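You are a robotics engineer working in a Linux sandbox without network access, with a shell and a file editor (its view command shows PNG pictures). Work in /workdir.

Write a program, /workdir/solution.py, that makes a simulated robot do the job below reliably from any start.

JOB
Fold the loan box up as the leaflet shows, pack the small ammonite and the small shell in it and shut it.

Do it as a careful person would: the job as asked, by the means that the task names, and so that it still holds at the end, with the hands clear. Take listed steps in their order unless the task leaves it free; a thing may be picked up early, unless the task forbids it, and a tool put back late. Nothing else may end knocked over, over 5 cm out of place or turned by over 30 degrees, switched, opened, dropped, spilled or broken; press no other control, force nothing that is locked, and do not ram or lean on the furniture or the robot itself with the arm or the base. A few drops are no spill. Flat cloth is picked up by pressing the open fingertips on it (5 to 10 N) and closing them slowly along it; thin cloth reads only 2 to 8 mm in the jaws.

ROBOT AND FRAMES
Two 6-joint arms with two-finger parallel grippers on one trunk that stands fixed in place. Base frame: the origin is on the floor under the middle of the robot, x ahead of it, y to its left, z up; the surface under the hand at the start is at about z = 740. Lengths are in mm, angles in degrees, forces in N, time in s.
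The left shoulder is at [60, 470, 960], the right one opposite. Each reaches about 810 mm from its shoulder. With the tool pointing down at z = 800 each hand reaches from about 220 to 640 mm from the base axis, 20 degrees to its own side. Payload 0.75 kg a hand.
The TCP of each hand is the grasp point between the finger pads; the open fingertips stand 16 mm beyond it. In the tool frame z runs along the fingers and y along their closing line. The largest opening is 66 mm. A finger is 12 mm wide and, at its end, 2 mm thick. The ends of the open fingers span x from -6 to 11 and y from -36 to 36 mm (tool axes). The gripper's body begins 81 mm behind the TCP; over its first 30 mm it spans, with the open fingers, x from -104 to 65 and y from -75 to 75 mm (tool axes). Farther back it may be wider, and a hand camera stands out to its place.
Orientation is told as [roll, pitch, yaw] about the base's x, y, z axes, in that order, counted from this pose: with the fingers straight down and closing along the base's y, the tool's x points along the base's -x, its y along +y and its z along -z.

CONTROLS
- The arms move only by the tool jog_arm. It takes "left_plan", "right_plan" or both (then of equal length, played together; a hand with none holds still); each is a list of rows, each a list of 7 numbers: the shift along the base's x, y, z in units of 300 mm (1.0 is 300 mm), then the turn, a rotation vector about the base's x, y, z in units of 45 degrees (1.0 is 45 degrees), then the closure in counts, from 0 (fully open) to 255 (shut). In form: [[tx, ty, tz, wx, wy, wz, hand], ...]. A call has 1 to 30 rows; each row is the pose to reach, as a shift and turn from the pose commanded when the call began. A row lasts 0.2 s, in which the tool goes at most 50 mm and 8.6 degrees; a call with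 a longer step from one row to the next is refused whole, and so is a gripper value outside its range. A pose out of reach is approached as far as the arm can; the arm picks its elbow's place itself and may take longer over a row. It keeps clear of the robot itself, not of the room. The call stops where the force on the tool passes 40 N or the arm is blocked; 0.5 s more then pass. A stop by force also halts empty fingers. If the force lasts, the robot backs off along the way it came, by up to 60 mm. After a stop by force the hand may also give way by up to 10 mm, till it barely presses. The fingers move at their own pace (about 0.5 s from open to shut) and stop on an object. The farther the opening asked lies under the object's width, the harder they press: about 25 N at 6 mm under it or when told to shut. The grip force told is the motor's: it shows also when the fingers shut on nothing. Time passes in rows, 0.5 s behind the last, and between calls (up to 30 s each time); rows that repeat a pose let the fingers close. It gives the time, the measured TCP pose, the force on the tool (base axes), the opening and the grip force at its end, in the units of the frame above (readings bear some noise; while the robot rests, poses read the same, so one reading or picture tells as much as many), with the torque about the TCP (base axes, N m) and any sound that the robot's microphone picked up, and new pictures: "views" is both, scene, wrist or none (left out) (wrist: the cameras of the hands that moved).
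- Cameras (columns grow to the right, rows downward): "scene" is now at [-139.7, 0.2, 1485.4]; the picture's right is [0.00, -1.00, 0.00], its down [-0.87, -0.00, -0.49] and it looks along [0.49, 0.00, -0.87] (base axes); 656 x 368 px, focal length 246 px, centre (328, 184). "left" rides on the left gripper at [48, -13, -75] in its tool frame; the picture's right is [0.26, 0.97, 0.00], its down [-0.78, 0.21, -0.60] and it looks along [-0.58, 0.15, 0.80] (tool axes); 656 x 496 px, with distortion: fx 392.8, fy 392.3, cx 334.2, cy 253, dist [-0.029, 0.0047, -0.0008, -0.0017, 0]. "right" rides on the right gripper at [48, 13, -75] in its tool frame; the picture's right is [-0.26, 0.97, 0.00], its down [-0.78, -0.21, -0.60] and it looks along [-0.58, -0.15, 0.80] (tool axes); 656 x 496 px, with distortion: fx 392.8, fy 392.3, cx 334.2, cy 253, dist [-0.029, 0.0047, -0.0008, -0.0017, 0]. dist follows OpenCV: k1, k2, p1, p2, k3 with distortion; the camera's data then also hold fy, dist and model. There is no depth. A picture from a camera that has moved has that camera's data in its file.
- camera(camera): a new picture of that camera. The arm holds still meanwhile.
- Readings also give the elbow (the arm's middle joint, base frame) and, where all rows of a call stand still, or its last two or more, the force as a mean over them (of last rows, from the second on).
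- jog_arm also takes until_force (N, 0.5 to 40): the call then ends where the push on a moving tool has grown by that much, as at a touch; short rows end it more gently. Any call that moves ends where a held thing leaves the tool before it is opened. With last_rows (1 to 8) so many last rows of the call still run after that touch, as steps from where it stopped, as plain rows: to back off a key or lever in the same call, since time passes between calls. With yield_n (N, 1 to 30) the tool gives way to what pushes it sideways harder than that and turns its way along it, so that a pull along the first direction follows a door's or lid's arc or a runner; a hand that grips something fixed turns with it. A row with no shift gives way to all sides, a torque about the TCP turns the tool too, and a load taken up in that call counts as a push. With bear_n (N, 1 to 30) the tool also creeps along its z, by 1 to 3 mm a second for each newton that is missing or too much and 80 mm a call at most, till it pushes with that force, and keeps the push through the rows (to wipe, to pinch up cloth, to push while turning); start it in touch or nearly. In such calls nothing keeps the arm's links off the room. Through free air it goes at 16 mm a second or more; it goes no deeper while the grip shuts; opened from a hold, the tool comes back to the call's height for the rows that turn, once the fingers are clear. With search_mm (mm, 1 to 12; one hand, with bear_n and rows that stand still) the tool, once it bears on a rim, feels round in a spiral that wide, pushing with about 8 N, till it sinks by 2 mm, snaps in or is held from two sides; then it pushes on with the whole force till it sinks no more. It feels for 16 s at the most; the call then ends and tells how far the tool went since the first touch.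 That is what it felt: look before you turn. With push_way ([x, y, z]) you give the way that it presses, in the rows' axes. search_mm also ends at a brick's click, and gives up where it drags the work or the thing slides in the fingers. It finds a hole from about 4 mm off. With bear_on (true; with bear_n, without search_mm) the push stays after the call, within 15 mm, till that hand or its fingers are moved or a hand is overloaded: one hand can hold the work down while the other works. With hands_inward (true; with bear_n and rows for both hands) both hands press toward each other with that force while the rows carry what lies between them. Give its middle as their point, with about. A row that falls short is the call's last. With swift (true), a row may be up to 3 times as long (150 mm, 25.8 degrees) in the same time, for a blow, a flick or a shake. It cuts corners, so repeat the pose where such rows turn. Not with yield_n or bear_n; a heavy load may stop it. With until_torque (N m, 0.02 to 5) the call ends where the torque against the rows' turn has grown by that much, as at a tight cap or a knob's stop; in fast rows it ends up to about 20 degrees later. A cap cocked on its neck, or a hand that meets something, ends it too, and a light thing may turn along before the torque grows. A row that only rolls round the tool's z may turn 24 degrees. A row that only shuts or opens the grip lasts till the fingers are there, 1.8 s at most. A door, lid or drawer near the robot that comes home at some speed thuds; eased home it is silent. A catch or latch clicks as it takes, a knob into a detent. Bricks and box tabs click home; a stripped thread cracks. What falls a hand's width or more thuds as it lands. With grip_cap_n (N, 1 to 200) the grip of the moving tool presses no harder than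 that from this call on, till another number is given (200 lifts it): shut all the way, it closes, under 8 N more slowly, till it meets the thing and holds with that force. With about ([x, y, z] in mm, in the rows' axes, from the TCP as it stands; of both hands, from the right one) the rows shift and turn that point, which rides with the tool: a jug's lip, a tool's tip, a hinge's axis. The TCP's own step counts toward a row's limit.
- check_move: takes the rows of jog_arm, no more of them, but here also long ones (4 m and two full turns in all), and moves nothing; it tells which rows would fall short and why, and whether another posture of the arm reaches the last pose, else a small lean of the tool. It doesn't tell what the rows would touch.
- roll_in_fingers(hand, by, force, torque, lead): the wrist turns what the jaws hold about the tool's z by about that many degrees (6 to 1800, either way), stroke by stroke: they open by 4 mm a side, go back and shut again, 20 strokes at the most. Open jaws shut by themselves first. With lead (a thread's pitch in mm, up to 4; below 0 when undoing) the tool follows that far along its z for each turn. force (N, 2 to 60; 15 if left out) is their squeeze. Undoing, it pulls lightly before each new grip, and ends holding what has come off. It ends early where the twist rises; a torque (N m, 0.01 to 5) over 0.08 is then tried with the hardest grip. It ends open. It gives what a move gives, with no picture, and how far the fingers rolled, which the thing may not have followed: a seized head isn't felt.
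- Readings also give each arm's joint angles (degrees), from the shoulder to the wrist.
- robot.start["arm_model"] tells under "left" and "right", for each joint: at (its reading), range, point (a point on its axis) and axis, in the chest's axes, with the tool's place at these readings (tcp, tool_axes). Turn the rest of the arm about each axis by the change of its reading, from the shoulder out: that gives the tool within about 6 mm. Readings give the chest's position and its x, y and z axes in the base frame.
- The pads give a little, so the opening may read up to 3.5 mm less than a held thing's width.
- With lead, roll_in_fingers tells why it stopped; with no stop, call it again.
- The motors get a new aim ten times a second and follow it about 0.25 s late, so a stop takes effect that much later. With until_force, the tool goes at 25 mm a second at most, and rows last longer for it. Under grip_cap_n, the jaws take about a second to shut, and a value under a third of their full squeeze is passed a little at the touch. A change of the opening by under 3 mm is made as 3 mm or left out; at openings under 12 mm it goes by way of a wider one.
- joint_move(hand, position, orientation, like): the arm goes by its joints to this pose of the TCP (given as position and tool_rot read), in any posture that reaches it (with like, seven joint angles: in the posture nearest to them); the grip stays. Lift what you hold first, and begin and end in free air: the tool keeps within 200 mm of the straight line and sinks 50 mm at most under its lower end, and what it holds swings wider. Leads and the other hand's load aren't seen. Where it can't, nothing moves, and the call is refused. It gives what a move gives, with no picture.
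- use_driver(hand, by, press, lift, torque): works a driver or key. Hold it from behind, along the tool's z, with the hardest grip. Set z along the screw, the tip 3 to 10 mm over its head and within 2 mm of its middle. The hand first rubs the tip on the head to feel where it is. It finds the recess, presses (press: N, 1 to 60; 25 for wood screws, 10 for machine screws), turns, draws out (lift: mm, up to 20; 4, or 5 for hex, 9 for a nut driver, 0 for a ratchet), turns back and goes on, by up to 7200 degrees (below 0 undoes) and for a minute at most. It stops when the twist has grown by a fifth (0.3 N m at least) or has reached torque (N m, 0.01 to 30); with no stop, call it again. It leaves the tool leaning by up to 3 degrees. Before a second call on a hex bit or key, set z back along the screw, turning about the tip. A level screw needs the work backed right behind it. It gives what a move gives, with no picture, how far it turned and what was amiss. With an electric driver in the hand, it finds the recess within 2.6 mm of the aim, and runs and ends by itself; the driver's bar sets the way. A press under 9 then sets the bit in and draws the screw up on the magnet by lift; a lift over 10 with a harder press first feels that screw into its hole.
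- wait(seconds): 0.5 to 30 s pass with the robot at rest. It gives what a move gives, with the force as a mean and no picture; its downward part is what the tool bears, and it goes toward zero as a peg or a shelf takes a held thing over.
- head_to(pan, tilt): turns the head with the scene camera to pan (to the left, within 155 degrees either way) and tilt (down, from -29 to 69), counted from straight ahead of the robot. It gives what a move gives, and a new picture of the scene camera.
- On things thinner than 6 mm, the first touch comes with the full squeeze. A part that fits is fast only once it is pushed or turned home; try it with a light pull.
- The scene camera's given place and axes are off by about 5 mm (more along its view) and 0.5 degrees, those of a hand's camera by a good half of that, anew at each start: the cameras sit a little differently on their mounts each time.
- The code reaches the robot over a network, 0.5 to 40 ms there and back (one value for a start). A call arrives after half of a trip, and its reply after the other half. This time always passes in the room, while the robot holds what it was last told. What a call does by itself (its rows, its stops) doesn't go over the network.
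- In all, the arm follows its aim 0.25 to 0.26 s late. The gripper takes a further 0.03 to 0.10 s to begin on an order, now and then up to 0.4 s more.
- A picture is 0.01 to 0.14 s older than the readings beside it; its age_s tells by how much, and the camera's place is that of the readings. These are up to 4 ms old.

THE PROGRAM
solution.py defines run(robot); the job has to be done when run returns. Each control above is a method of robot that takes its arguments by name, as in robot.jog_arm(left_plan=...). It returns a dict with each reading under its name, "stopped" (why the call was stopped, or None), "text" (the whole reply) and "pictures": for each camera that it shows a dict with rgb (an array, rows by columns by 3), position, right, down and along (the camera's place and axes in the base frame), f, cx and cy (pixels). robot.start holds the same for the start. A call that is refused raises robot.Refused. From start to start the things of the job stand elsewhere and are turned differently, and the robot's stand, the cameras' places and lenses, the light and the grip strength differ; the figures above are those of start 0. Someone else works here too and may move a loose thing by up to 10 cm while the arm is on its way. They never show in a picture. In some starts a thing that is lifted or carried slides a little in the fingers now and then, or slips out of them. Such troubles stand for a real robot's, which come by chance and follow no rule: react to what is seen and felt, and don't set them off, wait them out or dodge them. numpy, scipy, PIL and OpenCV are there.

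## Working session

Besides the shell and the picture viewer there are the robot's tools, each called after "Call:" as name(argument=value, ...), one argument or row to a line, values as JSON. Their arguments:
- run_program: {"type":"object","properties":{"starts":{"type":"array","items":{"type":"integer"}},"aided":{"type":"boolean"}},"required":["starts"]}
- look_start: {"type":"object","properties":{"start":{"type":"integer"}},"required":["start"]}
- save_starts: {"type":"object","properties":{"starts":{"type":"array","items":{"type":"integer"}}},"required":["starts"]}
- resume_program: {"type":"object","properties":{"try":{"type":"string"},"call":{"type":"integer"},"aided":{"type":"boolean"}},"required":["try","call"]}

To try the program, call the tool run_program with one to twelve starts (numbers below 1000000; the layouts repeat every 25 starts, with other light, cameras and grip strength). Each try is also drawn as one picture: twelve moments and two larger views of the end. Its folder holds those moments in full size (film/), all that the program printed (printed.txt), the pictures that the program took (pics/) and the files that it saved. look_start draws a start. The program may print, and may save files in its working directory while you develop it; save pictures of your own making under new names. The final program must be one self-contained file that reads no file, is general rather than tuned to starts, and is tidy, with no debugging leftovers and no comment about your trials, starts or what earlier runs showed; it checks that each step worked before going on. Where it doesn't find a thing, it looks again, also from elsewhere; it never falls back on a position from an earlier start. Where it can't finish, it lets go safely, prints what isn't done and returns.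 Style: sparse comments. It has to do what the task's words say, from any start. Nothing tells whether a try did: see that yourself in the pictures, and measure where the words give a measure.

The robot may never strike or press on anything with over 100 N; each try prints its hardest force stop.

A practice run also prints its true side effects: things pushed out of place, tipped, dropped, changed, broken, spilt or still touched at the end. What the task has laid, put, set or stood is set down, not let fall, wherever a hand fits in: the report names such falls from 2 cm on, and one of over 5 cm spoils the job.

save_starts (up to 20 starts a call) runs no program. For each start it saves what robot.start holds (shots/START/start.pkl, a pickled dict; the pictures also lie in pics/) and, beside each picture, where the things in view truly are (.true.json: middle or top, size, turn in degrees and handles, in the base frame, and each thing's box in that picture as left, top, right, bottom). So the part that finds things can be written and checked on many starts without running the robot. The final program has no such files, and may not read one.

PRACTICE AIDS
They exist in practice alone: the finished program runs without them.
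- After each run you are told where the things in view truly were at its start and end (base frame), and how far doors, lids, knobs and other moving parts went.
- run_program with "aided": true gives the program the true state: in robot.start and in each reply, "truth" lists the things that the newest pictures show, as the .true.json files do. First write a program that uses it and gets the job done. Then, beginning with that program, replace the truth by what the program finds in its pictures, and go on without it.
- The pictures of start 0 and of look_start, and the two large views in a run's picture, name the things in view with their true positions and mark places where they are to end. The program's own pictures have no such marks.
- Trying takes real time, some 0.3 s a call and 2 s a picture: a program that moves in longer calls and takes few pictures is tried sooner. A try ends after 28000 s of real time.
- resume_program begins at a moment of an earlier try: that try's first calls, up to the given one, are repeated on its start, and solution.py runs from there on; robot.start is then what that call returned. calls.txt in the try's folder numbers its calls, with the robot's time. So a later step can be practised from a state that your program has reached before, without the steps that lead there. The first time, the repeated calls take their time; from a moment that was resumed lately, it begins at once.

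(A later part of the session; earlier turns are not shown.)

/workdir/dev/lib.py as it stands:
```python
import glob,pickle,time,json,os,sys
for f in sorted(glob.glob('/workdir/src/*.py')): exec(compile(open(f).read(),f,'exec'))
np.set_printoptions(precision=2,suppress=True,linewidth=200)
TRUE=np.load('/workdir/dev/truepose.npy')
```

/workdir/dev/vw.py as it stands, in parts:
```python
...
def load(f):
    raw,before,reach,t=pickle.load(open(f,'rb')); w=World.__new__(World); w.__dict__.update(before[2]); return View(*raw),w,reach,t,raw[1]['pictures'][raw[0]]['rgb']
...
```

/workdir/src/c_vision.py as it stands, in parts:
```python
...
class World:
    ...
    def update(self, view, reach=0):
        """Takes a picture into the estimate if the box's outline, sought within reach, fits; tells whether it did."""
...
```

```bash
cd /workdir && sed -n 1,290p src/g_job.py
```

```text
# ---------------------------------------------------------------- the job

class Crease:
    """A hinge as it lies now; angles count from its parent's plane, in degrees."""

    def __init__(self, world, name, along=0.0, beyond=0.0):
        panel = PANELS[name]
        R, t = world.frames()[panel.parent]
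        self.out, self.up = R @ panel.outward, R[:, 2]
        self.axis = np.cross(self.out, self.up)
        self.origin = t + R @ panel.pivot + along * self.axis + beyond * self.out

    def ray(self, angle):
        return self.out * np.cos(rad(angle)) + self.up * np.sin(rad(angle))

    def at(self, r, angle):
        return self.origin + r * self.ray(angle)

    def turned(self, R, angle):
        return rot(self.axis * rad(angle)) @ R


FLAT_SPOTS = [(0, y) for y in (-150, -95, -30, 30, 95, 150, 210, 265)] + [
    (x, y) for x in (-105, 105) for y in (-95, 0, 95)] + [(x, y) for x in (-55, 55) for y in (-145, 150, 220)]
TRAY_SPOTS = [(0, 30), (0, 200)]
FAR_PLACE, NEAR_PLACE = 345, 397
TRAY_Y, LID_Y = 10, 115
SHELF = vec(380, 270, TABLE + FOSSIL_HEIGHT / 2)


class Job(Hands):
    def steps(self):
        return [("find the box", self.find_box), ("clear a space for folding", self.clear_space),
                ("lay the blank straight", self.lay_straight), ("raise the sides", self.raise_sides),
                ("fold the ears in", self.fold_ears), ("raise the front wall", self.raise_front),
                ("lock the front wall", self.lock_front), ("raise the lid's wings and flap", self.raise_wings),
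                ("pack the fossils", self.pack), ("shut the lid", self.shut)]

    def retries(self, count, failure):
        """Numbers the attempts at something, and gives up after the last."""
        yield from range(count)
        raise Trouble(failure)

    @contextmanager
    def attempt(self):
        """After a move that the robot ended early, both hands let go."""
        try:
            yield
        except Stopped:
            self.holder = None
            for hand in HANDS:
                self.withdraw(hand)

    def scene_views(self):
        """Pictures from the head, first straight ahead and then to the sides."""
        self.let_go()
        self.park(*HANDS)
        for pan in (0, 25, -25):
            yield View("scene", self.rig.robot.head_to(pan=pan, tilt=61), self.rig.reply)

    def find_box(self):
        for _ in self.retries(3, "the blank is not to be seen"):
            for view in self.scene_views():
                self.world.assume_box(15, self.world.find_box(view, self.world.x, 300, np.pi)[1][PLANAR])
                if self.world.update(view):
                    break
            if min(self.calibrate(hand, 7) for hand in HANDS) >= 4:
                return

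    def lay_straight(self):
        self.see("right", (0, 40))
        self.arrange(FAR_PLACE, TRAY_Y, FLAT_SPOTS, 30)
        self.park("left")
        for hand in reversed(HANDS):
            self.calibrate(hand, 7)

    # ------------------------------------------------------------ fossils

    def fossils(self, count):
        """Where the fossils on the mat lie, as the head sees them."""
        found = []
        for view in self.scene_views():
            found = max(found, find_fossils(self.world, view)[:count], key=len)
            if len(found) == count:
                break
        return found

    def clear_space(self):
        """Sets the fossils to the left of where the box is folded."""
        for _ in self.retries(8, "the fossils are in the way"):
            fossils = self.fossils(2)
            if len(fossils) < 2:
                continue
            fossils.sort(key=lambda fossil: fossil[1])
            if fossils[0][1] > SHELF[1] - 28:
                return
            with self.attempt():
                self.set_aside(*fossils)

    def grasps(self, fossil, others):
        """The hands and poses that can take a fossil, the most upright first."""
        for lean in (0, 12, 24, 36, 45):
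            for hand in HANDS:
                if hand == "right" and lean < 24:
                    continue
                toward = level(fossil - shoulder(hand))
                for turn in (0, 30, -30, 60, -60, 90, -90):
                    heading = rot(Z * rad(turn)) @ toward
                    R = posture(heading, lean, np.cross(Z, heading))
                    pose = pinching(R, fossil + R[:, 2] * 6, gap=OPEN)
                    if (self.reaches(hand, pose) and PLATFORM.distance(hand_points(pose)) > 12
                            and all(hand_blocks(pose).distance(other[None]) > 34 for other in others)):
                        yield hand, pose

    def pick(self, fossil, others):
        """Takes a fossil after a last look from just above it; gives the hand and the fossil's middle, or None."""
        for _ in range(3):
            hand, pose = next(self.grasps(fossil, others), (None, None))
            if not hand:
                raise Trouble("a fossil is out of reach")
            self.travel(hand, pose.shifted(-pose.R[:, 2] * 70))
            seen = [f for f in find_fossils(self.world, self.rig.view(hand)) if np.linalg.norm(f - fossil) < 40]
            if not seen:
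                return None
            shift, fossil = seen[0] - fossil, seen[0]
            if np.linalg.norm(shift) < 20:
                break
        pose = pose.shifted(shift)
        self.rig.move(hand, pose.shifted(-pose.R[:, 2] * 30))
        self.rig.settle(hand, 2)
        self.rig.push(hand, pose, step=10)
        if self.rig.pose(hand).p[2] < pose.p[2] + 7 and 33 < self.rig.grip(hand, 0, 7, grip_cap_n=15) < 57:
            return hand, fossil
        self.withdraw(hand)
        return None

    def set_down(self, hand, pose):
        width = self.rig.pose(hand).gap
        self.rig.move(hand, pose.shifted(Z * 8), step=15)
        self.rig.settle(hand, 2)
        self.rig.push(hand, pose.shifted(-Z), step=4)
        self.rig.grip(hand, min(OPEN, width + 12), 4, grip_cap_n=200)
        self.rig.move(hand, self.rig.goal[hand].shifted(Z * 70), step=15)

    def set_aside(self, fossil, other):
        taken = self.pick(fossil, [other])
        if not taken:
            return
        hand, fossil = taken
        held, frames = self.rig.goal[hand], self.world.frames()
        card = [Blocks(PANELS[name].bounds, t, R) for name, (R, t) in frames.items()]
        spots = [vec(x, y, fossil[2]) for x in range(290, 541, 10) for y in range(-100, 281, 10)]
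        for spot in sorted(spots, key=lambda spot: np.linalg.norm((spot - SHELF) * (0.1, 1, 0))):
            pose = held.shifted(spot - fossil)
            if (np.linalg.norm(spot - other) > 95 and min(piece.distance(spot[None]) for piece in card) > 45
                    and self.reaches(hand, pose) and PLATFORM.distance(hand_points(pose)) > 12):
                self.rig.move(hand, held.shifted(Z * 30), pose.shifted(Z * 30), step=20)
                self.set_down(hand, pose)
                return
        self.set_down(hand, held)

    # ------------------------------------------------------------ folding with a fingertip

    def edge_posture(self, hand, crease, lean, camera):
        """Fingers that open across a crease, tilted so that only the outer one reaches the table."""
        toward = crease.axis * np.sign(crease.axis @ (crease.origin - shoulder(hand)))
        return crease.turned(posture(toward, lean, crease.out, camera), -9)

    def pry(self, hand, R, crease, span, force, to=60):
        """Presses a fingertip against the edge of a flat panel and lifts the panel by friction."""
        rig, holder = self.rig, self.holder[0]

        def edge(angle, push=0.0, lift=0.0, off=0.0, up=-1.0):
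            point = crease.at(span + off, angle) + Z * up
            return touching(R, point, lift * crease.ray(angle + 90) - push * crease.ray(angle), OPEN, crease.out)

        self.travel(hand, edge(0, off=8, up=4))
        rig.settle(hand)
        rig.play({hand: [edge(0, 0, -7, off=6)] * 2}, free=False)
        arc = [edge(0, force * k, lift) for k, lift in ((0.25, -6), (0.5, -5), (0.8, -4), (1, -4), (1, -2))]
        arc += [edge(angle, force, 4 * min(1, angle / 15)) for angle in range(3, to + 1, 3)]
        rig.play({hand: arc, holder: [self.brace(crease.out * force * k) for k in (0.1, 0.25, 0.4, 0.55)]}, free=False)
        rig.play({hand: [edge(to, force * k, 3) for k in (0.65, 0.3, 0)] + [edge(to - 5, off=13)] * 2,
                  holder: [self.brace(crease.out * force * k) for k in (0.35, 0.15, 0)]}, free=False)

    def sweep(self, hand, R, crease, span, start, to, force, r, tilt=0.0):
        """Pushes a raised panel over with the outer finger, holds it there and lets it spring back."""
        def ride(angle, force):
            if angle > 60:
                return touching(crease.turned(R, -np.interp(angle, (90, 140), (0, tilt))),
                                crease.at(r, angle) - crease.ray(angle + 90) * CARD / 2, crease.ray(angle + 90) * force,
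                                np.interp(angle, (60, 90, 130), (OPEN, 40, 14)), crease.out)
            depth = min(16, span * np.sin(rad(angle)) - 3)
            return touching(R, crease.at(span, angle) - crease.ray(80) * depth,
                            crease.ray(155) * force / np.sin(rad(min(90, angle + 25))), OPEN, crease.out)

        def arc(a, b, force):
            return [ride(angle, force) for angle in np.linspace(a, b, int(abs(b - a) / 10) + 2)]

        beside = ride(start, 0).shifted(crease.out * 12)
        if np.linalg.norm(self.rig.goal[hand].p - beside.p) > 110:
            self.travel(hand, beside.shifted(Z * 20))
        self.rig.move(hand, beside, step=10)
        self.rig.push(hand, *arc(start, to, force))
        self.rig.robot.wait(seconds=5)
        self.rig.push(hand, *arc(to, 0.5 * to, 0))
        self.rig.move(hand, self.rig.goal[hand].shifted(Z * 45 + crease.out * 5))

    def fold(self, name, holding, to, least, force, lean, camera=-1, along=0.0, tilt=0.0):
        """Folds a panel up with the right hand, so far over that it springs back to about `least` degrees or more."""
        panel, world = PANELS[name], self.world
        spot = panel.pivot[:2] * (0.5, 0.9)
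        ears = [ear for ear in HINGES if PANELS[ear].parent == name]
        for n in self.retries(6, f"the {name} does not stay up"):
            with self.attempt():
                if not self.holder or n == 0:
                    self.hold("left", *holding)
                    self.see("right", spot, [name])
                crease, angle = Crease(world, name, along), world.angle(name)
                R = self.edge_posture("right", crease, lean, camera)
                if angle < 20:
                    self.pry("right", R, crease, panel.span, 17 + n)
                self.sweep("right", R, crease, panel.span, max(20, angle - 10), to, force, 0.75 * panel.span, tilt)
            world.assume_fold(name, 0.59 * to, 35)
            for ear in ears:
                world.assume_fold(ear, -1, 4)
            self.see("right", spot, [name], ears)
            if world.angle(name) - world.doubt(name) > least - n:
                return
            if world.angle(name) > 0.45 * to:
                to, force = to + 2, force + 1

    def raise_sides(self):
        self.fold("far side", (45, -15, 24, 43), 145, 77, 5.5, 20)
        self.arrange(NEAR_PLACE, TRAY_Y, TRAY_SPOTS, 20)
        self.fold("near side", (-45, -15, 24, 43), 145, 77, 5.5, 20)

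    # ------------------------------------------------------------ ears

    def turn_ear(self, hand, name):
        """Pinches an ear from above and turns it well past its place."""
        world, rig, side = self.world, self.rig, PANELS[name].parent
        world.assume_fold(side, 86, 5)
        crease, start = Crease(world, name), max(0, world.angle(name))
        R = tool_axes(-crease.axis * np.sign(crease.axis[2]), crease.up)

        def at(angle, gap=0.0):
            return pinching(crease.turned(R, angle), crease.at(36, angle), gap=gap)

        def roll(angle):
            return abs(world.joints(hand, at(angle).p, at(angle).R)[5])

        if roll(75) > np.pi / 2:
            R = R * (-1, -1, 1)
        self.travel(hand, at(start, 40).shifted(Z * 35))
        rig.settle(hand, 1.5)
        rig.move(hand, at(start, 40), step=10)
        if rig.grip(hand, 0, 6, grip_cap_n=16) > 0.8:
            rig.play({hand: [at(angle) for angle in np.linspace(start, 150, 22)]}, free=False)
            rig.robot.wait(seconds=5)
            rig.play({hand: [at(angle) for angle in np.linspace(150, 88, 10)]}, free=False)
        rig.grip(hand, 26, 3, grip_cap_n=200)
        rig.move(hand, rig.goal[hand].shifted(Z * 50))

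    def fold_ears(self):
        self.arrange(FAR_PLACE + 5, TRAY_Y - 5, TRAY_SPOTS, 20)
        for end, hand, y in (("back", "right", -150), ("front", "left", 120)):
            self.let_go()
            for name in (f"far {end} ear", f"near {end} ear"):
                for _ in self.retries(4, f"the {name} does not stay in"):
                    with self.attempt():
                        if not self.holder:
                            self.hold(OTHER[hand], 0, y, 12)
                            self.see(hand)
                        self.turn_ear(hand, name)
                    self.world.assume_fold(name, 86, 30)
                    self.see(hand, check=[name])
                    if self.world.angle(name) > 55:
                        self.world.assume_fold(name, 86, 3)
                        break

    # ------------------------------------------------------------ front wall

    def raise_front(self):
        world = self.world
        for n in self.retries(5, "the front wall does not stay up"):
            with self.attempt():
                if not self.holder or n == 0:
                    self.hold("right", 0, 40, 22, 45)
                    self.see("left", (0, -60))
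```

```bash
cd /workdir && sed -n 290,560p src/g_job.py; cat dev/mk.sh dev/harness.py
```

```text
                    self.see("left", (0, -60))
                crease = Crease(world, "front")
                R = self.edge_posture("left", crease, 0, -1)
                if world.angle("front") + world.angle("inner") < 8:
                    self.pry("left", R, Crease(world, "front", beyond=52.4), 50.8, 16 + n, 54)
                self.sweep("left", R, crease, 101, 7, 92, 2.5 + 0.5 * n, 86)
            for name, angle, spread in (("front", 41, 18), ("top", 4, 3), ("inner", 16, 8)):
                world.assume_fold(name, angle, spread)
            self.see("left", (0, -90), ["front", "inner"], ["top"])
            if world.angle("front") > 25:
                return

    def bend_rim(self, crease, R):
        """Pinches the front wall where its rim begins, and creases the rim."""
        world, rig = self.world, self.rig
        start = world.angle("front"), world.angle("top") + world.angle("inner") / 2

        def at(wall, rim, force=0.0, gap=0.0, back=0.0):
            point = crease.at(WALL, wall) + crease.ray(wall + rim) * (2 + back)
            return pinching(crease.turned(R, wall + rim - 90), point, -force * crease.ray(wall + 70), gap)

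        self.travel(hand := "left", at(*start, gap=44, back=70))
        rig.move(hand, at(*start, gap=44), step=12)
        rig.settle(hand, 1.5)
        if rig.grip(hand, 0, 6) > 0.8:
            rig.push(hand, at(30, 45, 4), at(12, 85, 6), at(8, 102, 6), step=9)
            rig.robot.wait(seconds=5)
            rig.push(hand, at(22, 85, 3), at(35, 66))
        rig.grip(hand, 30, 3)
        rig.move(hand, rig.goal[hand].shifted(-rig.goal[hand].R[:, 2] * 75), step=20)

    def roll_rim(self, crease, R):
        """The outer finger stands the front wall up; the inner one rolls the rim over the ears, and both squeeze."""
        rig, hand, start = self.rig, "left", self.world.angle("front")

        def outer(wall, r, tilt, gap=OPEN, inward=0.0, down=0.0):
            point = crease.at(r, wall) - crease.ray(wall + 90) * CARD / 2
            return touching(crease.turned(R, -tilt), point, inward * crease.ray(wall + 90) - down * Z, gap, crease.out)

        self.travel(hand, outer(start - 12, 75, 45).shifted(Z * 15))
        rig.move(hand, outer(start - 12, 62, 45), outer(start - 12, 42, 45), step=10)
        rig.push(hand, *(outer(wall, 42, 45, inward=2.5) for wall in np.linspace(start, 89, 6)), step=10)
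        for row in ((42, 42, 52, 2, 0), (41, 28, 48, 2, 1), (40, 12, 43, 0, 3), (38, 2, 40, 0, 4), (29, 0, 36, 0, 4),
                    (21, 0, 30, 0, 4), (12, 0, 24, 0, 3), (8, 0, 14, 0, 2)):
            self.insist({hand: rig.path(hand, [outer(89, *row)], 5)})
        self.insist({hand: [pinching(R, crease.at(8, 90) - crease.out * 3.4, -2 * Z)] * 6}, grip_cap_n=12)

    def insist(self, paths, **options):
        """Plays rows in which the card may snap away from the fingers, which ends a move early."""
        for _ in range(3):
            holding = {self.holder[0]: [self.holder[1]]} if self.holder else {}
            try:
                return self.rig.play({**holding, **paths}, free=False, **options)
            except Stopped as stop:
                if "left the tool" not in str(stop):
                    raise
                paths = {hand: path[-1:] * 3 for hand, path in paths.items()}

    def seat_tabs(self):
        """With the wall squeezed by the left hand, the right one presses its tabs into the floor."""
        rig = self.rig
        self.let_go()
        top = touching(posture(X, 20, Y) @ rot(-Z * np.pi / 2), self.on_box(62, -63.5, WALL + CARD))
        rig.move("right", rig.goal["right"].shifted(Z * 50), top.shifted(Z * 30 - Y * 90), top.shifted(Z * 10))
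        rig.settle("right", 1.2)
        for force in (6, 12, 18):
            self.insist({"right": [top.shifted(push=-force * Z)] * 2})
        for gap in (12, 16, 30):
            self.insist({"left": [rig.goal["left"].shifted(gap=gap)] * 3, "right": [rig.goal["right"]]}, grip_cap_n=200)
        rig.push("right", top, top.shifted(Z * 25), top.shifted(Z * 50 - Y * 160), step=15)
        rig.move("left", rig.goal["left"].shifted(Z * 70), step=15)

    def lock_front(self):
        world = self.world
        for _ in self.retries(4, "the tabs of the front wall do not catch"):
            clicks = self.rig.clicks
            with self.attempt():
                if not self.holder:
                    self.hold("right", 0, 40, 22, 45)
                    self.see("left", (0, -60))
                crease = Crease(world, "front", 45)
                R = posture(X, 0, crease.out)
                if world.angle("top") + world.angle("inner") < 55:
                    self.bend_rim(crease, R)
                    for name, angle, spread in (("front", 27, 10), ("top", 50, 15), ("inner", 14, 5)):
                        world.assume_fold(name, angle, spread)
                    self.see("left", (0, -90), ["front"], ["top", "inner"])
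                    crease = Crease(world, "front", 45)
                self.roll_rim(crease, R)
                self.seat_tabs()
            if self.rig.clicks > clicks:
                for name in HINGES:
                    if name in ("front", "top", "inner") or name.endswith(("side", "front ear")):
                        world.assume_fold(name, 90, 1)
                self.see("left")
                return
            for name, angle, spread in (("front", 52, 20), ("top", 45, 15), ("inner", 50, 20)):
                world.assume_fold(name, angle, spread)
            self.see("left", (0, -60), ["front"], ["top", "inner"])

    # ------------------------------------------------------------ lid

    def raise_wings(self):
        """The wings are to stand upright; the flap is to keep the spring with which it holds the lid shut."""
        self.arrange(NEAR_PLACE, LID_Y, TRAY_SPOTS, 20)
        self.fold("near wing", (-32, 174, 24, 30, 1), 160, 88, 3.5, 18, 1, -8)
        self.fold("flap", (0, 148, 24, 30, 1), 96, 45, 3, 0, tilt=14)
        self.arrange(FAR_PLACE, LID_Y, TRAY_SPOTS, 20)
        self.fold("far wing", (32, 174, 24, 30, 1), 160, 88, 3.5, 25, 1, 8)

    def stow(self, fossil, others, spot):
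        """Carries a fossil low to the front wall, lifts it over and sets it on the floor of the box."""
        taken = self.pick(fossil, others)
        if not taken:
            return False
        hand, fossil = taken
        held, axes = self.rig.goal[hand], self.world.box()[1]
        closing = held.R[:, 1] @ axes
        turn = np.arctan(closing[0] / closing[1])

        def over(x, y, z):
            return Pose(self.on_box(x, y, z + FOSSIL_HEIGHT / 2) + rot(Z * turn) @ (held.p - fossil), rot(Z * turn) @ held.R, 0)

        if not self.reaches(hand, over(*spot, 0)):
            turn -= np.pi * np.sign(turn)
        self.rig.move(hand, held.shifted(Z * 32), over(spot[0], -135, 32), over(spot[0], -110, 60), over(*spot, 60), step=20)
        self.set_down(hand, over(*spot, CARD / 2))
        return True

    def contents(self):
        """Where the fossils in the box lie, as seen from straight above."""
        self.see("left")
        self.travel("left", self.facing("left", posture(-Y, 26, X, 1), self.on_box(0, 0), 250, 0.19))
        view = self.rig.view("left")
        self.take_in(view)

    def pack(self):
        packed = 0
        for _ in self.retries(8, "a fossil is not in the box"):
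            fossils = self.fossils(2 - packed)
            self.contents()
            if fossils:
                with self.attempt():
                    packed += self.stow(fossils[0], fossils[1:], (-38 + 76 * packed, -8))
            if packed == 2:
                self.contents()
                return

    def lift_lid(self):
        """Lifts the lid by its flap, so that it stays a little off the table."""
        world, rig = self.world, self.rig
        self.hold("left", 0, 45, 18, 25, 1)
        self.see("right", (0, 185), ["flap"])
        crease, flap = Crease(world, "back"), world.angle("flap")
        R = posture(X, 0, crease.out)

        def at(angle, gap=0.0, pull=0.0):
            return pinching(crease.turned(R, flap - 90 + 0.95 * angle), crease.at(WALL + LID, angle) + 12 * crease.ray(flap + angle),
                            pull * (crease.ray(angle) + 0.3 * crease.ray(angle + 90)), gap)

        self.travel("right", at(0, 30).shifted(45 * crease.ray(flap)))
        rig.move("right", at(0, 30), step=12)
        rig.settle("right", 1.5)
        if rig.grip("right", 0) > 0.8:
            rig.play({"right": [at(angle, pull=min(4, 1 + angle)) for angle in range(0, 40, 3)]}, free=False)
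            rig.robot.wait(seconds=5)
            rig.play({"right": [at(angle) for angle in range(36, 15, -4)]}, free=False)
        self.withdraw("right")
        world.assume_fold("back", 14, 8)
        self.see("right", (0, 140), ["back"])

    def swing_lid(self):
        """While the left hand holds the front wall, a right fingertip swings the lid over and keeps it there."""
        world, rig = self.world, self.rig
        self.hold("left", 0, -70, 16, 25, 1, WALL + CARD / 2)
        crease, back, lid = Crease(world, "back"), world.angle("back"), world.angle("lid")
        rig.push("left", self.brace(4 * crease.out))

        def behind(back, lid, r=108, force=1.2, lean=45):
            R, slope = posture(-crease.out, lean, crease.axis), back + lid
            point = crease.at(WALL, back) + r * crease.ray(slope) - crease.ray(slope + 90) * CARD / 2
            corner = R @ vec(np.interp(slope, (120, 150), TIP_X), 0, TIP_Z)
            return Pose(point - corner, R, 0, force * crease.ray(slope + 90))

        if back < 30:
            self.travel("right", behind(4, 0, 185, 0))
            rig.move("right", behind(4, 0, 130, 0), behind(6, 0, 120, 0), behind(20, 0, 118), step=12)
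        else:
            self.travel("right", behind(back - 12, lid, force=0))
        rig.push("right", *(behind(angle, max(lid, 5), 114) for angle in range(30, 81, 10) if angle > back),
                 *(behind(90, angle) for angle in range(10, 51, 10) if angle > lid), behind(89, max(lid, 50)), step=12)
        (_, holding), self.holder = self.holder, None
        rig.push("left", holding.shifted(), holding.shifted(Z * 10 - crease.out * 15), holding.shifted(Z * 15 - crease.out * 110), step=12)
        rig.push("right", behind(90, 57, 100, lean=42), behind(90, 66, 100, lean=40), behind(90, 66, 66, 2, 56), step=6)
        for name, angle, spread in (("back", 90, 1), ("lid", 68, 4), ("flap", world.angle("flap"), 6)):
            world.assume_fold(name, angle, spread)

    def tuck_flap(self):
        """The left hand takes the lid's corner and squeezes the flap in; the right one backs the box meanwhile."""
        world, rig = self.world, self.rig
        self.see("left", (0, -30), check=["lid", "flap"])
        crease, start, R = Crease(world, "back"), world.angle("flap"), rig.goal["right"].R

        def on_lid(lid, r, off=0.0):
            return crease.at(WALL, 90) + r * crease.ray(90 + lid) - (CARD / 2 + off) * crease.ray(180 + lid)

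        def spanning(inner, outer, push=0 * Z):
            pointing = np.cross(inner - outer, crease.axis)
            R = tool_axes(-pointing * np.sign(pointing[2]), inner - outer)
            return pinching(R if R[0, 0] < 0 else R * (-1, -1, 1), (inner + outer) / 2, push, np.linalg.norm(inner - outer))

        def corner(lid, flap, squeeze=0.0, down=0.0, off=(0, 0)):
            slope = 90 + lid + flap
            outer = on_lid(lid, LID, -CARD / 2) + 24 * crease.ray(slope) - (CARD / 2 + off[1]) * crease.ray(slope + 90)
            return spanning(on_lid(lid, LID - 22, off[0]), outer, squeeze * crease.ray(slope + 90) - down * Z)

        def backing(off, height=32, force=0.0):
            point = crease.at(height, 90) + crease.out * (CARD / 2 + off)
            return Pose(point - R @ vec(TIP_X[0], 0, TIP_Z), R, 0, -force * crease.out)

        def level_with_wall(lid, force):
            return spanning(on_lid(lid, LID - 24), on_lid(lid, LID - 24) - 32 * crease.out, -force * Z)

        self.travel("left", corner(66, start, off=(25, 25)).shifted(-8 * crease.out, 50))
        rig.move("left", corner(66, start, off=(3, 8)), step=8)
        rig.settle("left")
        rig.push("left", corner(67, start, down=1.2, off=(0, 3)))
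        rig.move("right", rig.goal["right"].shifted(30 * (Z + crease.out)), backing(25, 80), backing(15), backing(2), step=15)
        rig.settle("right")
        flaps = np.linspace(start, 103, 9)
        forces = np.interp(flaps, (55, 95), (0, 3.5))
        self.insist({"left": [corner(67, flap, force, 1.5) for flap, force in zip(flaps, forces)],
                     "right": [backing(0, force=force) for force in forces]})
        self.insist({"left": [corner(lid, 103 - (lid - 70) * 0.8, 3, 2.5) for lid in range(68, 78)]})
        self.insist({"left": rig.path("left", [level_with_wall(77, 2.5)], 6), "right": [backing(0), backing(3)]})
        self.insist({"left": [level_with_wall(lid, 3) for lid in range(78, 91, 2)] + [level_with_wall(90, 8)] * 2})
        rig.robot.wait(seconds=8)
        rig.push("left", level_with_wall(90, 0), level_with_wall(90, 0).shifted(Z * 40), step=6)
        rig.move("right", backing(40, 45), backing(90, 120))

    def shut(self):
        world = self.world
        for _ in self.retries(5, "the lid does not stay shut"):
            with self.attempt():
                if world.angle("back") < 8:
                    self.lift_lid()
                    continue
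                self.swing_lid()
                self.tuck_flap()
            for name, angle, spread in (("back", 80, 20), ("lid", 80, 20), ("flap", 85, 2)):
                world.assume_fold(name, angle, spread)
            self.see("left", measure=["back", "lid"])
            if world.angle("back") > 84 and world.angle("lid") > 85:
                return


def run(robot):
    job = Job(robot)
    steps = job.steps()
    try:
        while steps:
            steps[0][1]()
            steps.pop(0)
    except (Trouble, robot.Refused) as trouble:
        print(f"Stopped: {trouble}. Not done: " + "; ".join(name for name, _ in steps) + ".")
#!/bin/bash
# usage: mk.sh 'settings' [experiment file]
cd /workdir; cat src/*.py dev/harness.py > solution.py; echo "$1" >> solution.py; [ -n "$2" ] && cat dev/$2.py >> solution.py; python3 -m py_compile solution.py


# ======== development harness
import pickle, time, traceback
np.set_printoptions(precision=1,suppress=True,linewidth=200)
TN={'front':'front wall','top':'wall top','inner':'inner wall','back':'back wall','flap':'lid flap','far wing':'left lid wing','near wing':'right lid wing'}
TN={n:'loan box '+TN.get(n,n.replace('near','right').replace('far','left')) for n in HINGES}
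SHORT={n:(''.join(w[0] for w in n.split()).upper() if ' ' in n else n) for n in HINGES}
LOG=[]; BRIEF=[]
def note(*a): LOG.append(' '.join(map(str,a))); open('log.txt','a').write(LOG[-1]+'\n')
def brief(*a): note(*a); BRIEF.append(LOG[-1])
class Spy:
    def __init__(s,robot): s.r=robot; s.start=robot.start; s.Refused=robot.Refused; s.n=0; s.truth={}; s.old={}; s.see(robot.start); s.t=0; s.pics=0
    def see(s,r):
        for t in r.get('truth') or []: s.truth[t['name']]=t
    def __getattr__(s,name):
        def f(**kw):
            r=getattr(s.r,name)(**kw); s.n+=1; s.see(r); s.t=r.get('time',s.t); s.pics+=bool(r.get('pictures'))
            odd=[l for l in r['text'].split('\n') if l and l!='taken' and not l.startswith(('left_','right_','time','chest','head','left joints','right joints','stops so far'))]
            if odd: brief(f'   [{s.n}]',' | '.join(odd)[:150])
            if name!='camera':
                fr=[x.name for x in traceback.extract_stack() if x.name not in ('play','move','push','f','run','grip','settle','checked','<lambda>')][-2:]
                extra=''
                for h in HANDS:
                    if h+'_plan' in kw and not TRACE.isdisjoint(fr):
                        p=JOB.rig.pose(h); p=Pose(*JOB.world.tool(h,inverse(h,*read_pose(r,h)))); o,B=JOB.world.box(); g=JOB.rig.goal[h]
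                        extra+=f" {h[0]} tip{(p.p+p.R@vec(3.5,0,TIP_Z)-o)@B} e{(p.p-g.p)@B} F{vec(*r[h+'_contact_force'])@B} g{r[h+'_finger_gap']}"
                n=s.news()
                if n or extra: note(f'  {s.n}',fr[-1],n,extra)
            return r
        return f
    def now(s):
        d={SHORT[n]:round(s.truth[TN[n]]['now']) for n in HINGES if TN[n] in s.truth}
        t=s.truth.get('loan box')
        if t: d['box']=(int(t['centre'][0]),int(t['centre'][1]),int(t['yaw'])); d['tilt']=t['tilt']
        for k in ('ammonite','shell'):
            if 'small '+k in s.truth: d[k]=tuple(map(int,s.truth['small '+k]['centre']))
        return d
    def news(s):
        now=s.now(); ch={k:v for k,v in now.items() if np.abs(np.subtract(v,s.old.get(k,0))).max()>1.5}; s.old.update(ch)
        return ' '.join(f'{k}={v}'.replace(' ','') for k,v in ch.items())
def freeze(o):
    if type(o).__name__ in ('World','Servo','Pose','Rig','Job'): return ('@',type(o).__name__,{k:freeze(v) for k,v in o.__dict__.items() if k!='robot'})
    if isinstance(o,dict): return {k:freeze(v) for k,v in o.items()}
    if isinstance(o,(list,tuple)): return type(o)(map(freeze,o))
    return o
def thaw(o):
    if isinstance(o,tuple) and len(o)==3 and isinstance(o[0],str) and o[0]=='@':
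        c=globals()[o[1]]; n=c.__new__(c); n.__dict__.update({k:thaw(v) for k,v in o[2].items()}); return n
    if isinstance(o,dict): return {k:thaw(v) for k,v in o.items()}
    if isinstance(o,(list,tuple)): return type(o)(map(thaw,o))
    return o
_update=World.update; _view=View.__init__
def _v(s,name,reply,readings):
    _view(s,name,reply,readings); s.raw=(name,{'pictures':{name:reply['pictures'][name]}},{k:v for k,v in readings.items() if k.endswith(('position','tool_rot'))})
View.__init__=_v
def _u(w,view,reach=0):
    before=freeze(w); before=pickle.loads(pickle.dumps(before)); w.quality=(0,0,0); ok=_update(w,view,reach); spy=JOB.rig.robot; t=spy.now(); text=''
    bad=not ok
    if ok and 'box' in t:
        text=f"box{w.x[PLANAR][:2]-t['box'][:2]} {deg(wrap(w.x[PLANAR][2]-rad(t['box'][2]))):.1f}"
    for n in HINGES:
        if ok and (abs(w.angle(n)-t.get(SHORT[n],w.angle(n)))>3 or w.doubt(n)>3 or before[2]['P'][FOLD[n],FOLD[n]]>rad(3)**2): text+=f" {SHORT[n]}={w.angle(n):.0f}~{w.doubt(n):.0f}({t.get(SHORT[n])})"
    note(f' see{spy.n}',view.name[0],reach,'ok' if ok else 'NO',*np.round(w.quality).astype(int),text)
    if KEEP or bad: pickle.dump((view.raw,before,reach,t),open(f'view{spy.n}_{reach}.pkl','wb'))
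    return ok
World.update=_u
_play=Rig.play
def checked(s,paths,*a,**k):
    for h,path in paths.items():
        o=s.goal[OTHER[h]]; qs=[s.world.joints(h,p.p,p.R) for p in path]; qs=np.array([q+jacobian(h,q)[:3].T@p.push/1000/STIFFNESS for q,p in zip(qs,path)])
        apart=min(hands_apart(p,o) for p in path[::2]) if len(paths)==1 else 99; plat=min(PLATFORM.distance(hand_points(p)) for p in path[::2])
        over=deg(np.maximum(JOINT_LOW-JOINT_PLAY-qs,qs-JOINT_HIGH-JOINT_PLAY).max(0))
        pts=np.vstack([edge_points([PANELS[n].bounds],8)@R.T+t for n,(R,t) in s.world.frames().items()]); card=min(Blocks(BODY,p.p,p.R).distance(pts) for p in path[::2]+path[-1:])
        if apart<0 or plat<2 or over.max()>0 or (card<2 and len(paths)==1): brief(f'  !{s.robot.n+1}',[x.name for x in traceback.extract_stack()][-4:-1],h,f'apart {apart:.0f} platform {plat:.0f} card {card:.0f}',*[f'q{i+1}+{v:.1f}' for i,v in enumerate(over) if v>0])
    return _play(s,paths,*a,**k)
Rig.play=checked
def save(name,i): pickle.dump((freeze(JOB),i,JOB.rig.robot.n,JOB.rig.robot.truth),open(f'{name}.pkl','wb')); brief('==',name,'call',JOB.rig.robot.n,f't={JOB.rig.robot.t:.0f}',*[f'{k}={v}'.replace(' ','') for k,v in JOB.rig.robot.now().items() if v and len(BRIEF)>=0 and SHOW])
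def run(robot):
    global JOB
    spy=Spy(robot); first=0
    if FROM:
        import glob
        options=[pickle.load(open(f,'rb')) for f in glob.glob('/workdir/runs/'+FROM+'.pkl')]
        state,first,spy.n,spy.truth=min(options,key=lambda o: np.abs(np.subtract(o[0][2]['rig'][2]['reply']['left_position'],robot.start['left_position'])).sum()+abs(o[0][2]['rig'][2]['reply']['time']-robot.start['time']))
        spy.see(robot.start); JOB=thaw(state); JOB.rig.robot=spy; JOB.rig.world=JOB.world; spy.news()
    else: JOB=Job(spy)
    try:
        if 'experiment' in globals(): experiment(JOB)
        else:
            for i,(name,step) in enumerate(JOB.steps()):
                if first<=i<=UNTIL: step(); save(f's{i+1}',i+1)
    except Exception as e:
        brief('FAILED',traceback.format_exc()[-500:] if not isinstance(e,Trouble) else repr(e)); 
        try: save('end',first)
        except Exception: pass
    print('\n'.join(BRIEF[-TAIL:]))
FROM=None; UNTIL=99; TRACE=set(); KEEP=False; SHOW=False; TAIL=12
```

```bash
cd /workdir && cat dev/st.py dev/vw.py dev/fake.py; ls runs/050_start1 | head -100; tail -60 runs/050_start1/log.txt
```

```text
# loads a saved job state
exec(open('/workdir/dev/vw.py').read().replace("__name__=='__main__'","0"))
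def thaw(o):
    if isinstance(o,tuple) and len(o)==3 and isinstance(o[0],str) and o[0]=='@':
        c=globals()[o[1]]; n=c.__new__(c); n.__dict__.update({k:thaw(v) for k,v in o[2].items()}); return n
    if isinstance(o,dict): return {k:thaw(v) for k,v in o.items()}
    if isinstance(o,(list,tuple)): return type(o)(map(thaw,o))
    return o
def state(f):
    J=thaw(pickle.load(open(f'/workdir/runs/{f}.pkl','rb'))[0]); J.rig.world=J.world; return J
# usage: vw.py file... : replays a saved view through the present vision code and draws the result
exec(open('/workdir/dev/lib.py').read())
SHORT={n:(''.join(w[0] for w in n.split()).upper() if ' ' in n else n) for n in HINGES}
def load(f):
    raw,before,reach,t=pickle.load(open(f,'rb')); w=World.__new__(World); w.__dict__.update(before[2]); return View(*raw),w,reach,t,raw[1]['pictures'][raw[0]]['rgb']
def draw(v,w,rgb):
    im=np.ascontiguousarray(rgb[...,::-1]).copy(); cam=w.camera(v); fr=w.frames(); o,s,n=outline(fr,cam[0])
    for p in v.project(cam,place(fr,o,s)): cv2.circle(im,tuple(np.round(p).astype(int)),1,(0,255,0),-1)
    return im
if __name__=='__main__':
    ims=[]
    for f in sys.argv[1:]:
        v,w,reach,t,rgb=load(f); loose=[n for n in HINGES if w.doubt(n)>3]; pri={n:(round(w.angle(n)),round(w.doubt(n))) for n in loose}; w.quality=0
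        ok=w.update(v,reach); print(f,ok,w.quality,[(SHORT[n],pri[n],round(w.angle(n)),round(w.doubt(n)),t.get(SHORT[n])) for n in loose])
        ims.append(draw(v,w,rgb))
    while len(ims)%2 and len(ims)>1: ims.append(ims[0]*0)
    cv2.imwrite('/workdir/m.png',ims[0] if len(ims)==1 else np.vstack([np.hstack(ims[i:i+2]) for i in range(0,len(ims),2)]))
# dry run of solution.py against an ideal robot with make-believe sight, to catch slips of the pen and poses out of reach
import sys,pickle,os,numpy as np,json,glob
os.makedirs('/tmp/dry',exist_ok=True); os.chdir('/tmp/dry')
from scipy.spatial.transform import Rotation
G={}; exec(compile(open('/workdir/solution.py').read(),'solution.py','exec'),G)
TRUE=np.load('/workdir/dev/truepose.npy')
class Refused(Exception): pass
class Fake:
    Refused=Refused
    def __init__(s,start): s.start=start; s.r=dict(start); s.r['stopped']=None; s.r['text']=''
    def jog_arm(s,**kw):
        s.r=dict(s.r); s.r['text']='click' if 'lock_front' in [x.name for x in G['traceback'].extract_stack()] and s.quiet else ''; s.r.pop('pictures',None)
        for h in ('left','right'):
            if h+'_plan' in kw:
                rows=np.array(kw[h+'_plan']); assert len(rows)<=30; s.r['time']+=len(rows)*.2+.5
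                p,R=G['read_pose'](s.r,h); p=p+rows[-1,:3]*300; R=G['rot'](np.radians(rows[-1,3:6]*45))@R
                s.r[h+'_position']=list(p); s.r[h+'_tool_rot']=list(Rotation.from_matrix(R@G['DOWN']).as_euler('xyz',degrees=True)); s.r[h+'_finger_gap']=max(2.2,66*(1-rows[-1,6]/255))
                if rows[-1,6]>250:
                    for i,f in enumerate(s.fossils):
                        if np.linalg.norm(f-p)<25 and h not in s.held: s.held[h]=(i,f-p)
                    if h in s.held: s.fossils[s.held[h][0]]=p+s.held[h][1]; s.r[h+'_finger_gap']=45
                else: s.held.pop(h,None)
        return s.r
    def __getattr__(s,n): return lambda **kw: {**s.r,'pictures':s.start['pictures']}
S=G['Servo']; rows0=S.rows
def commands(self,joints,poses,at):
    self.sliding=np.zeros(6); return [G['Pose'](*G['forward'](self.hand,q),p.gap) for q,p in zip(joints,poses)]
def rows(self,aims):
    self.aim=G['read_pose'](F.r,self.hand); return rows0(self,aims)
S.commands=commands; S.rows=rows; S.learn=lambda s,q: None
def update(w,view,reach=0):
    for n in G['HINGES']: w.assume_fold(n,90 if n in ('back','lid') and w.angle(n)==80 else w.angle(n),1)
    return True
G['World'].update=update; G['find_fossils']=lambda w,v: [f.copy() for f in F.fossils if min(np.abs(f-w.box()[0])[:2]<70)==0]
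G['Spy'].see=lambda s,r: None
for n in sys.argv[1:] or ['1']:
    st=pickle.load(open(f'/workdir/shots/{n}/start.pkl','rb')); F=Fake(st); F.quiet=True; F.held={}
    th={t['name']:t for f in glob.glob(f'/workdir/shots/{n}/pics/*.true.json') for t in json.load(open(f))['things']}
    F.fossils=[np.array(t['centre'],float) for k,t in th.items() if k.startswith('small')]
    G['BRIEF'].clear(); G['TAIL']=1000; G['print']=lambda s: print(n,'\n'.join([l for l in s.split('\n')[:-1] if not l.startswith('==') and 'click' not in l]+s.split('\n')[-1:])[:1500]); G['run'](F)
calls.txt
film
film.png
log.txt
pics
printed.txt
s1.pkl
s10.pkl
s2.pkl
s3.pkl
s4.pkl
s5.pkl
s6.pkl
s7.pkl
s8.pkl
s9.pkl
solution.py
view100_60.pkl
view102_60.pkl
view104_60.pkl
view106_60.pkl
view108_60.pkl
view10_60.pkl
view110_60.pkl
view112_60.pkl
view117_30.pkl
view12_60.pkl
view132_30.pkl
view139_30.pkl
view147_30.pkl
view14_60.pkl
view152_30.pkl
view165_30.pkl
view16_60.pkl
view180_30.pkl
view18_60.pkl
view191_30.pkl
view199_30.pkl
view205_30.pkl
view219_30.pkl
view22_60.pkl
view231_30.pkl
view236_30.pkl
view248_30.pkl
view24_60.pkl
view259_30.pkl
view264_30.pkl
view26_60.pkl
view279_30.pkl
view292_30.pkl
view29_130.pkl
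view29_30.pkl
view29_50.pkl
view29_60.pkl
view31_60.pkl
view320_30.pkl
view328_30.pkl
view333_30.pkl
view33_60.pkl
view350_30.pkl
view352_30.pkl
view359_30.pkl
view35_60.pkl
view374_30.pkl
view381_30.pkl
view390_30.pkl
view399_30.pkl
view3_0.pkl
view416_30.pkl
view422_30.pkl
view425_30.pkl
view440_30.pkl
view443_30.pkl
view455_30.pkl
view458_30.pkl
view463_30.pkl
view472_30.pkl
view485_30.pkl
view503_30.pkl
view505_30.pkl
view507_30.pkl
view509_30.pkl
view511_30.pkl
view514_30.pkl
view6_60.pkl
view73_30.pkl
view81_30.pkl
view84_60.pkl
view86_60.pkl
view88_60.pkl
view8_60.pkl
view90_60.pkl
view92_60.pkl
view94_60.pkl
view96_60.pkl
  432 set_down shell=(389,112,765)  l tip[-37.8  -7.9  16.3] e[0.2 0.1 1.3] F[-0.6  1.1  0.1] g47.4
  433 set_down shell=(389,112,754)  l tip[-37.6  -8.3   5.8] e[ 0.4 -0.3 -0.2] F[-0.7  0.1  1.7] g47.4
  434 set_down   l tip[-37.5  -8.    5.7] e[ 0.5 -0.  -0.3] F[-0.3 -0.1  0.6] g59.2
  435 set_down   l tip[-38.4  -7.9  73.9] e[-0.4  0.3 -2.1] F[-0.2 -0.4 -1.7] g59.2
 see440 l 30 ok 280 281 0 box[0.1 4.4] 0.2 top=90~3(86) FBE=90~2(86)
 see443 l 30 ok 115 120 0 box[-0.4  4.8] 0.2 top=90~3(86) FBE=90~3(86)
  446 pick   l tip[ -66.9 -166.9   33.8] e[ 0.6  0.5 -0.2] F[-0.6  1.   0.8] g65.4
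  447 pick   l tip[ -67.4 -167.3    3.5] e[ 0.1  0.1 -0.5] F[-0.9  0.9  1.6] g65.4
  448 pick   l tip[ -66.1 -168.3    2.4] e[ 1.4 -0.9 -1.6] F[-0.4  0.3  0.4] g46.2
  449 stow ammonite=(314,117,814)  l tip[37.3 -9.6 64.8] e[-0.8 -1.5 -0.7] F[ 1.9 -2.5 -0.3] g46.2
  450 set_down ammonite=(314,116,764)  l tip[37.4 -8.4 15. ] e[-0.6 -0.4 -0. ] F[-0.6 -0.4 -0.2] g46.2
  451 set_down ammonite=(314,116,754)  l tip[37.6 -8.3  4.9] e[-0.4 -0.3 -1.1] F[-0.9  0.6  1. ] g46.2
  452 set_down   l tip[37.  -7.8  4.9] e[-0.9  0.2 -1. ] F[-1.2 -0.2  1.8] g58.3
  453 set_down   l tip[36.6 -7.5 75.8] e[-1.4  0.6 -0.2] F[ 0.1  0.7 -1.2] g58.3
 see455 l 30 ok 294 294 0 box[0.1 4.6] 0.2 top=90~3(86) FBE=91~2(86)
 see458 l 30 ok 112 116 0 box[-0.1  4.6] 0.2 top=90~3(86) FBE=91~3(86)
== s9 call 458 t=1014
  460 hold   l tip[-0.2 50.3  9.3] e[-0.2  0.8 -0.3] F[ 1.5 -2.1  1.3] g19.8
  461 hold   l tip[ 0.1 48.8  3.4] e[ 0.  -0.6 -0.2] F[ 3.2 -5.5 23.4] g19.8
 see463 r 30 ok 228 243 0 box[-0.4  5.3] 0.2 top=90~3(86) FBE=91~3(86)
  464 travel   r tip[  0.5 279.2  46.3] e[ 0.4 -1.5  0.8] F[ 0.8 -0.6  1.9] g31.6
  465 lift_lid   r tip[  0.1 254.2   9.2] e[ 0.1  0.7 -0.4] F[1.5 0.6 0.9] g31.6
  466 lift_lid   r tip[ -0.5 254.1   8.9] e[-0.5  0.6 -0.7] F[1.1 2.7 4.3] g1.9
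  467 lift_lid back=32 lid=10 flap=48  r tip[ -0.5 207.1 123.5] e[-0.6  0.8  0.1] F[ 1.5 -0.1 -3.3] g1.9
  468 lift_lid box=(350,105,179) ammonite=(314,114,754) 
  469 lift_lid back=15 lid=2 flap=52  r tip[ -1.3 245.3  59.4] e[-1.3  1.5 -0.5] F[-0.7 -0.8  2. ] g1.9
  470 withdraw back=12 lid=0  r tip[  1.3 256.6 107. ] e[ 1.2 -0.1 -0.5] F[ 0.2 -0.1 -1.7] g15.8
 see472 r 30 ok 238 266 0 box[-0.2  5.8] 0.4 top=90~3(86) back=12~0(12) FBE=91~3(86)
  473 let_go shell=(390,110,754) 
  475 hold   l tip[  1.7 -68.4  49.7] e[ 1.6 -2.7 -2.9] F[ 1.4 -1.6 19.7] g19.2
  476 swing_lid   l tip[  1.7 -67.8  49.7] e[ 1.6 -2.2 -2.9] F[ 1.1 -3.8 18.5] g19.2
  477 travel front=91  r tip[ -0.7 305.8   9.8] e[-0.7 -0.5 -1.4] F[1.6 0.1 2.1] g0.0
  478 swing_lid back=22 lid=4  r tip[ -1.6 230.1  54.7] e[-1.5  0.   2.5] F[ 0.8 -0.3 -2.4] g0.0
  479 swing_lid back=90 lid=45  r tip[ -0.4  -3.6 124. ] e[-0.4  7.9  2. ] F[2.4 5.  0.7] g0.0
  480 swing_lid lid=47  r tip[ -1.2  -9.2 123.2] e[-1.2  2.3  1.2] F[-0.2 -0.1  0.8] g0.0
  481 swing_lid front=89  l tip[  -0.8 -175.2   67.3] e[-0.8  0.3 -0.4] F[-2.   1.2 -1.9] g19.8
  482 swing_lid lid=67 NBE=90 FBE=90  r tip[ 2.   4.9 81.2] e[ 1.8 -1.8 -0.3] F[-2.4 -3.7 -0.6] g0.0
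 see485 l 30 ok 163 162 1 box[0.2 4.6] 0.3 top=90~3(86) lid=67~1(67) flap=53~2(52)
  486 travel   l tip[  0.2 -55.5 112.4] e[ 0.2  1.8 -2.2] F[-0.6 -0.1  0.9] g51.1
  487 tuck_flap   l tip[ -0.4 -51.1  97.7] e[-0.4 -1.3  0.6] F[ 2.8 -2.1 -0.2] g48.0
  488 tuck_flap   l tip[ -0.2 -50.3  96.5] e[-0.2 -0.6 -0.6] F[ 0.9 -0.1  0.5] g48.0
  489 tuck_flap   l tip[  1.6 -50.5  95.9] e[ 1.5 -0.7 -1.2] F[-1.   1.4 -1.3] g48.0
  490 tuck_flap   l tip[  1.3 -50.   96.2] e[ 1.2 -0.3 -0.9] F[-1.8  3.3 -0.6] g48.0
  491 tuck_flap   l tip[  0.4 -49.3  97.1] e[0.4 0.4 0. ] F[-2.8  2.8 -0.7] g48.0
  492 tuck_flap   l tip[  0.6 -50.4  90.9] e[ 0.7 -0.5 -0.6] F[-2.3  3.3  0.4] g44.0
  493 tuck_flap   r tip[ 0.5 74.5 29.9] e[ 0.5 -0.8  2. ] F[2.7 2.7 1. ] g0.0
  494 tuck_flap   r tip[-0.3 75.  28. ] e[-0.3 -0.4  0.2] F[2.6 2.2 0.6] g0.0
  495 insist back=87 lid=72 flap=98 box=(351,107,179) ammonite=(316,116,754) shell=(391,112,754)  l tip[ -1.  -42.8  83.2] e[-1.  -1.6 -0.6] F[-1.2 -3.1  2.2] g30.4 r tip[-0.9 73.9 26.6] e[-0.9  0.4 -1.2] F[ 1.5  6.4 -0.3] g0.0
  496 insist lid=81 flap=95  l tip[  0.7 -48.   63.3] e[ 0.7 -1.2 -0.9] F[ 0.1 -2.7  2.4] g31.3
  497 insist flap=93 box=(350,105,179) ammonite=(315,114,754) shell=(390,110,754)  l tip[  2.8 -47.2  72.8] e[ 2.7  0.8 -1.1] F[ 4.1 -1.9  2.2] g31.0 r tip[-0.1 76.3 27.4] e[-0.2 -0.1 -0.5] F[-1.3 -2.2 -2.1] g0.0
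  498 insist lid=93 flap=87  l tip[  1.9 -51.   50.5] e[ 1.9 -0.  -0.1] F[ 1.4 -0.1 11.8] g31.0
  500 tuck_flap   l tip[  0.2 -51.1  90.9] e[ 0.2 -0.1  0.3] F[ 0.6 -0.8 -2.1] g30.7
  501 tuck_flap   r tip[ -1.3 162.  115.7] e[-1.3 -1.4 -0.1] F[-2.  -0.6 -1. ] g0.0
 see503 l 30 ok 181 180 0 box[0.3 5. ] 0.1 top=90~3(86) back=88~0(87) lid=101~11(93)
 see505 l 30 ok 223 223 0 box[0.7 5. ] 0.1 top=90~3(86) lid=102~7(93)
 see507 l 30 ok 199 198 0 box[0.6 4.8] 0.2 top=90~3(86) lid=103~6(93)
 see509 l 30 ok 228 229 0 box[-0.1  4.8] 0.1 top=90~3(86) lid=103~6(93)
 see511 l 30 ok 218 225 0 box[0.3 5.5] 0.1 top=90~3(86) lid=103~6(93)
 see514 l 30 ok 216 224 0 box[0.4 3.4] 0.3 top=90~3(86) lid=103~6(93)
== s10 call 514 t=1149
```

```bash
cd /workdir && cat > /tmp/t.py <<'E'
exec(open('/workdir/dev/st.py').read())
ims=[];maps=[]
for n in (425,443,458):
    v,w,reach,t,rgb=load(f'runs/050_start1/view{n}_30.pkl'); w.update(v,reach); ims.append(rgb[...,::-1])
cv2.imwrite('m.png',np.hstack(ims))
E
python3 /tmp/t.py
```

```text
(no output)
```

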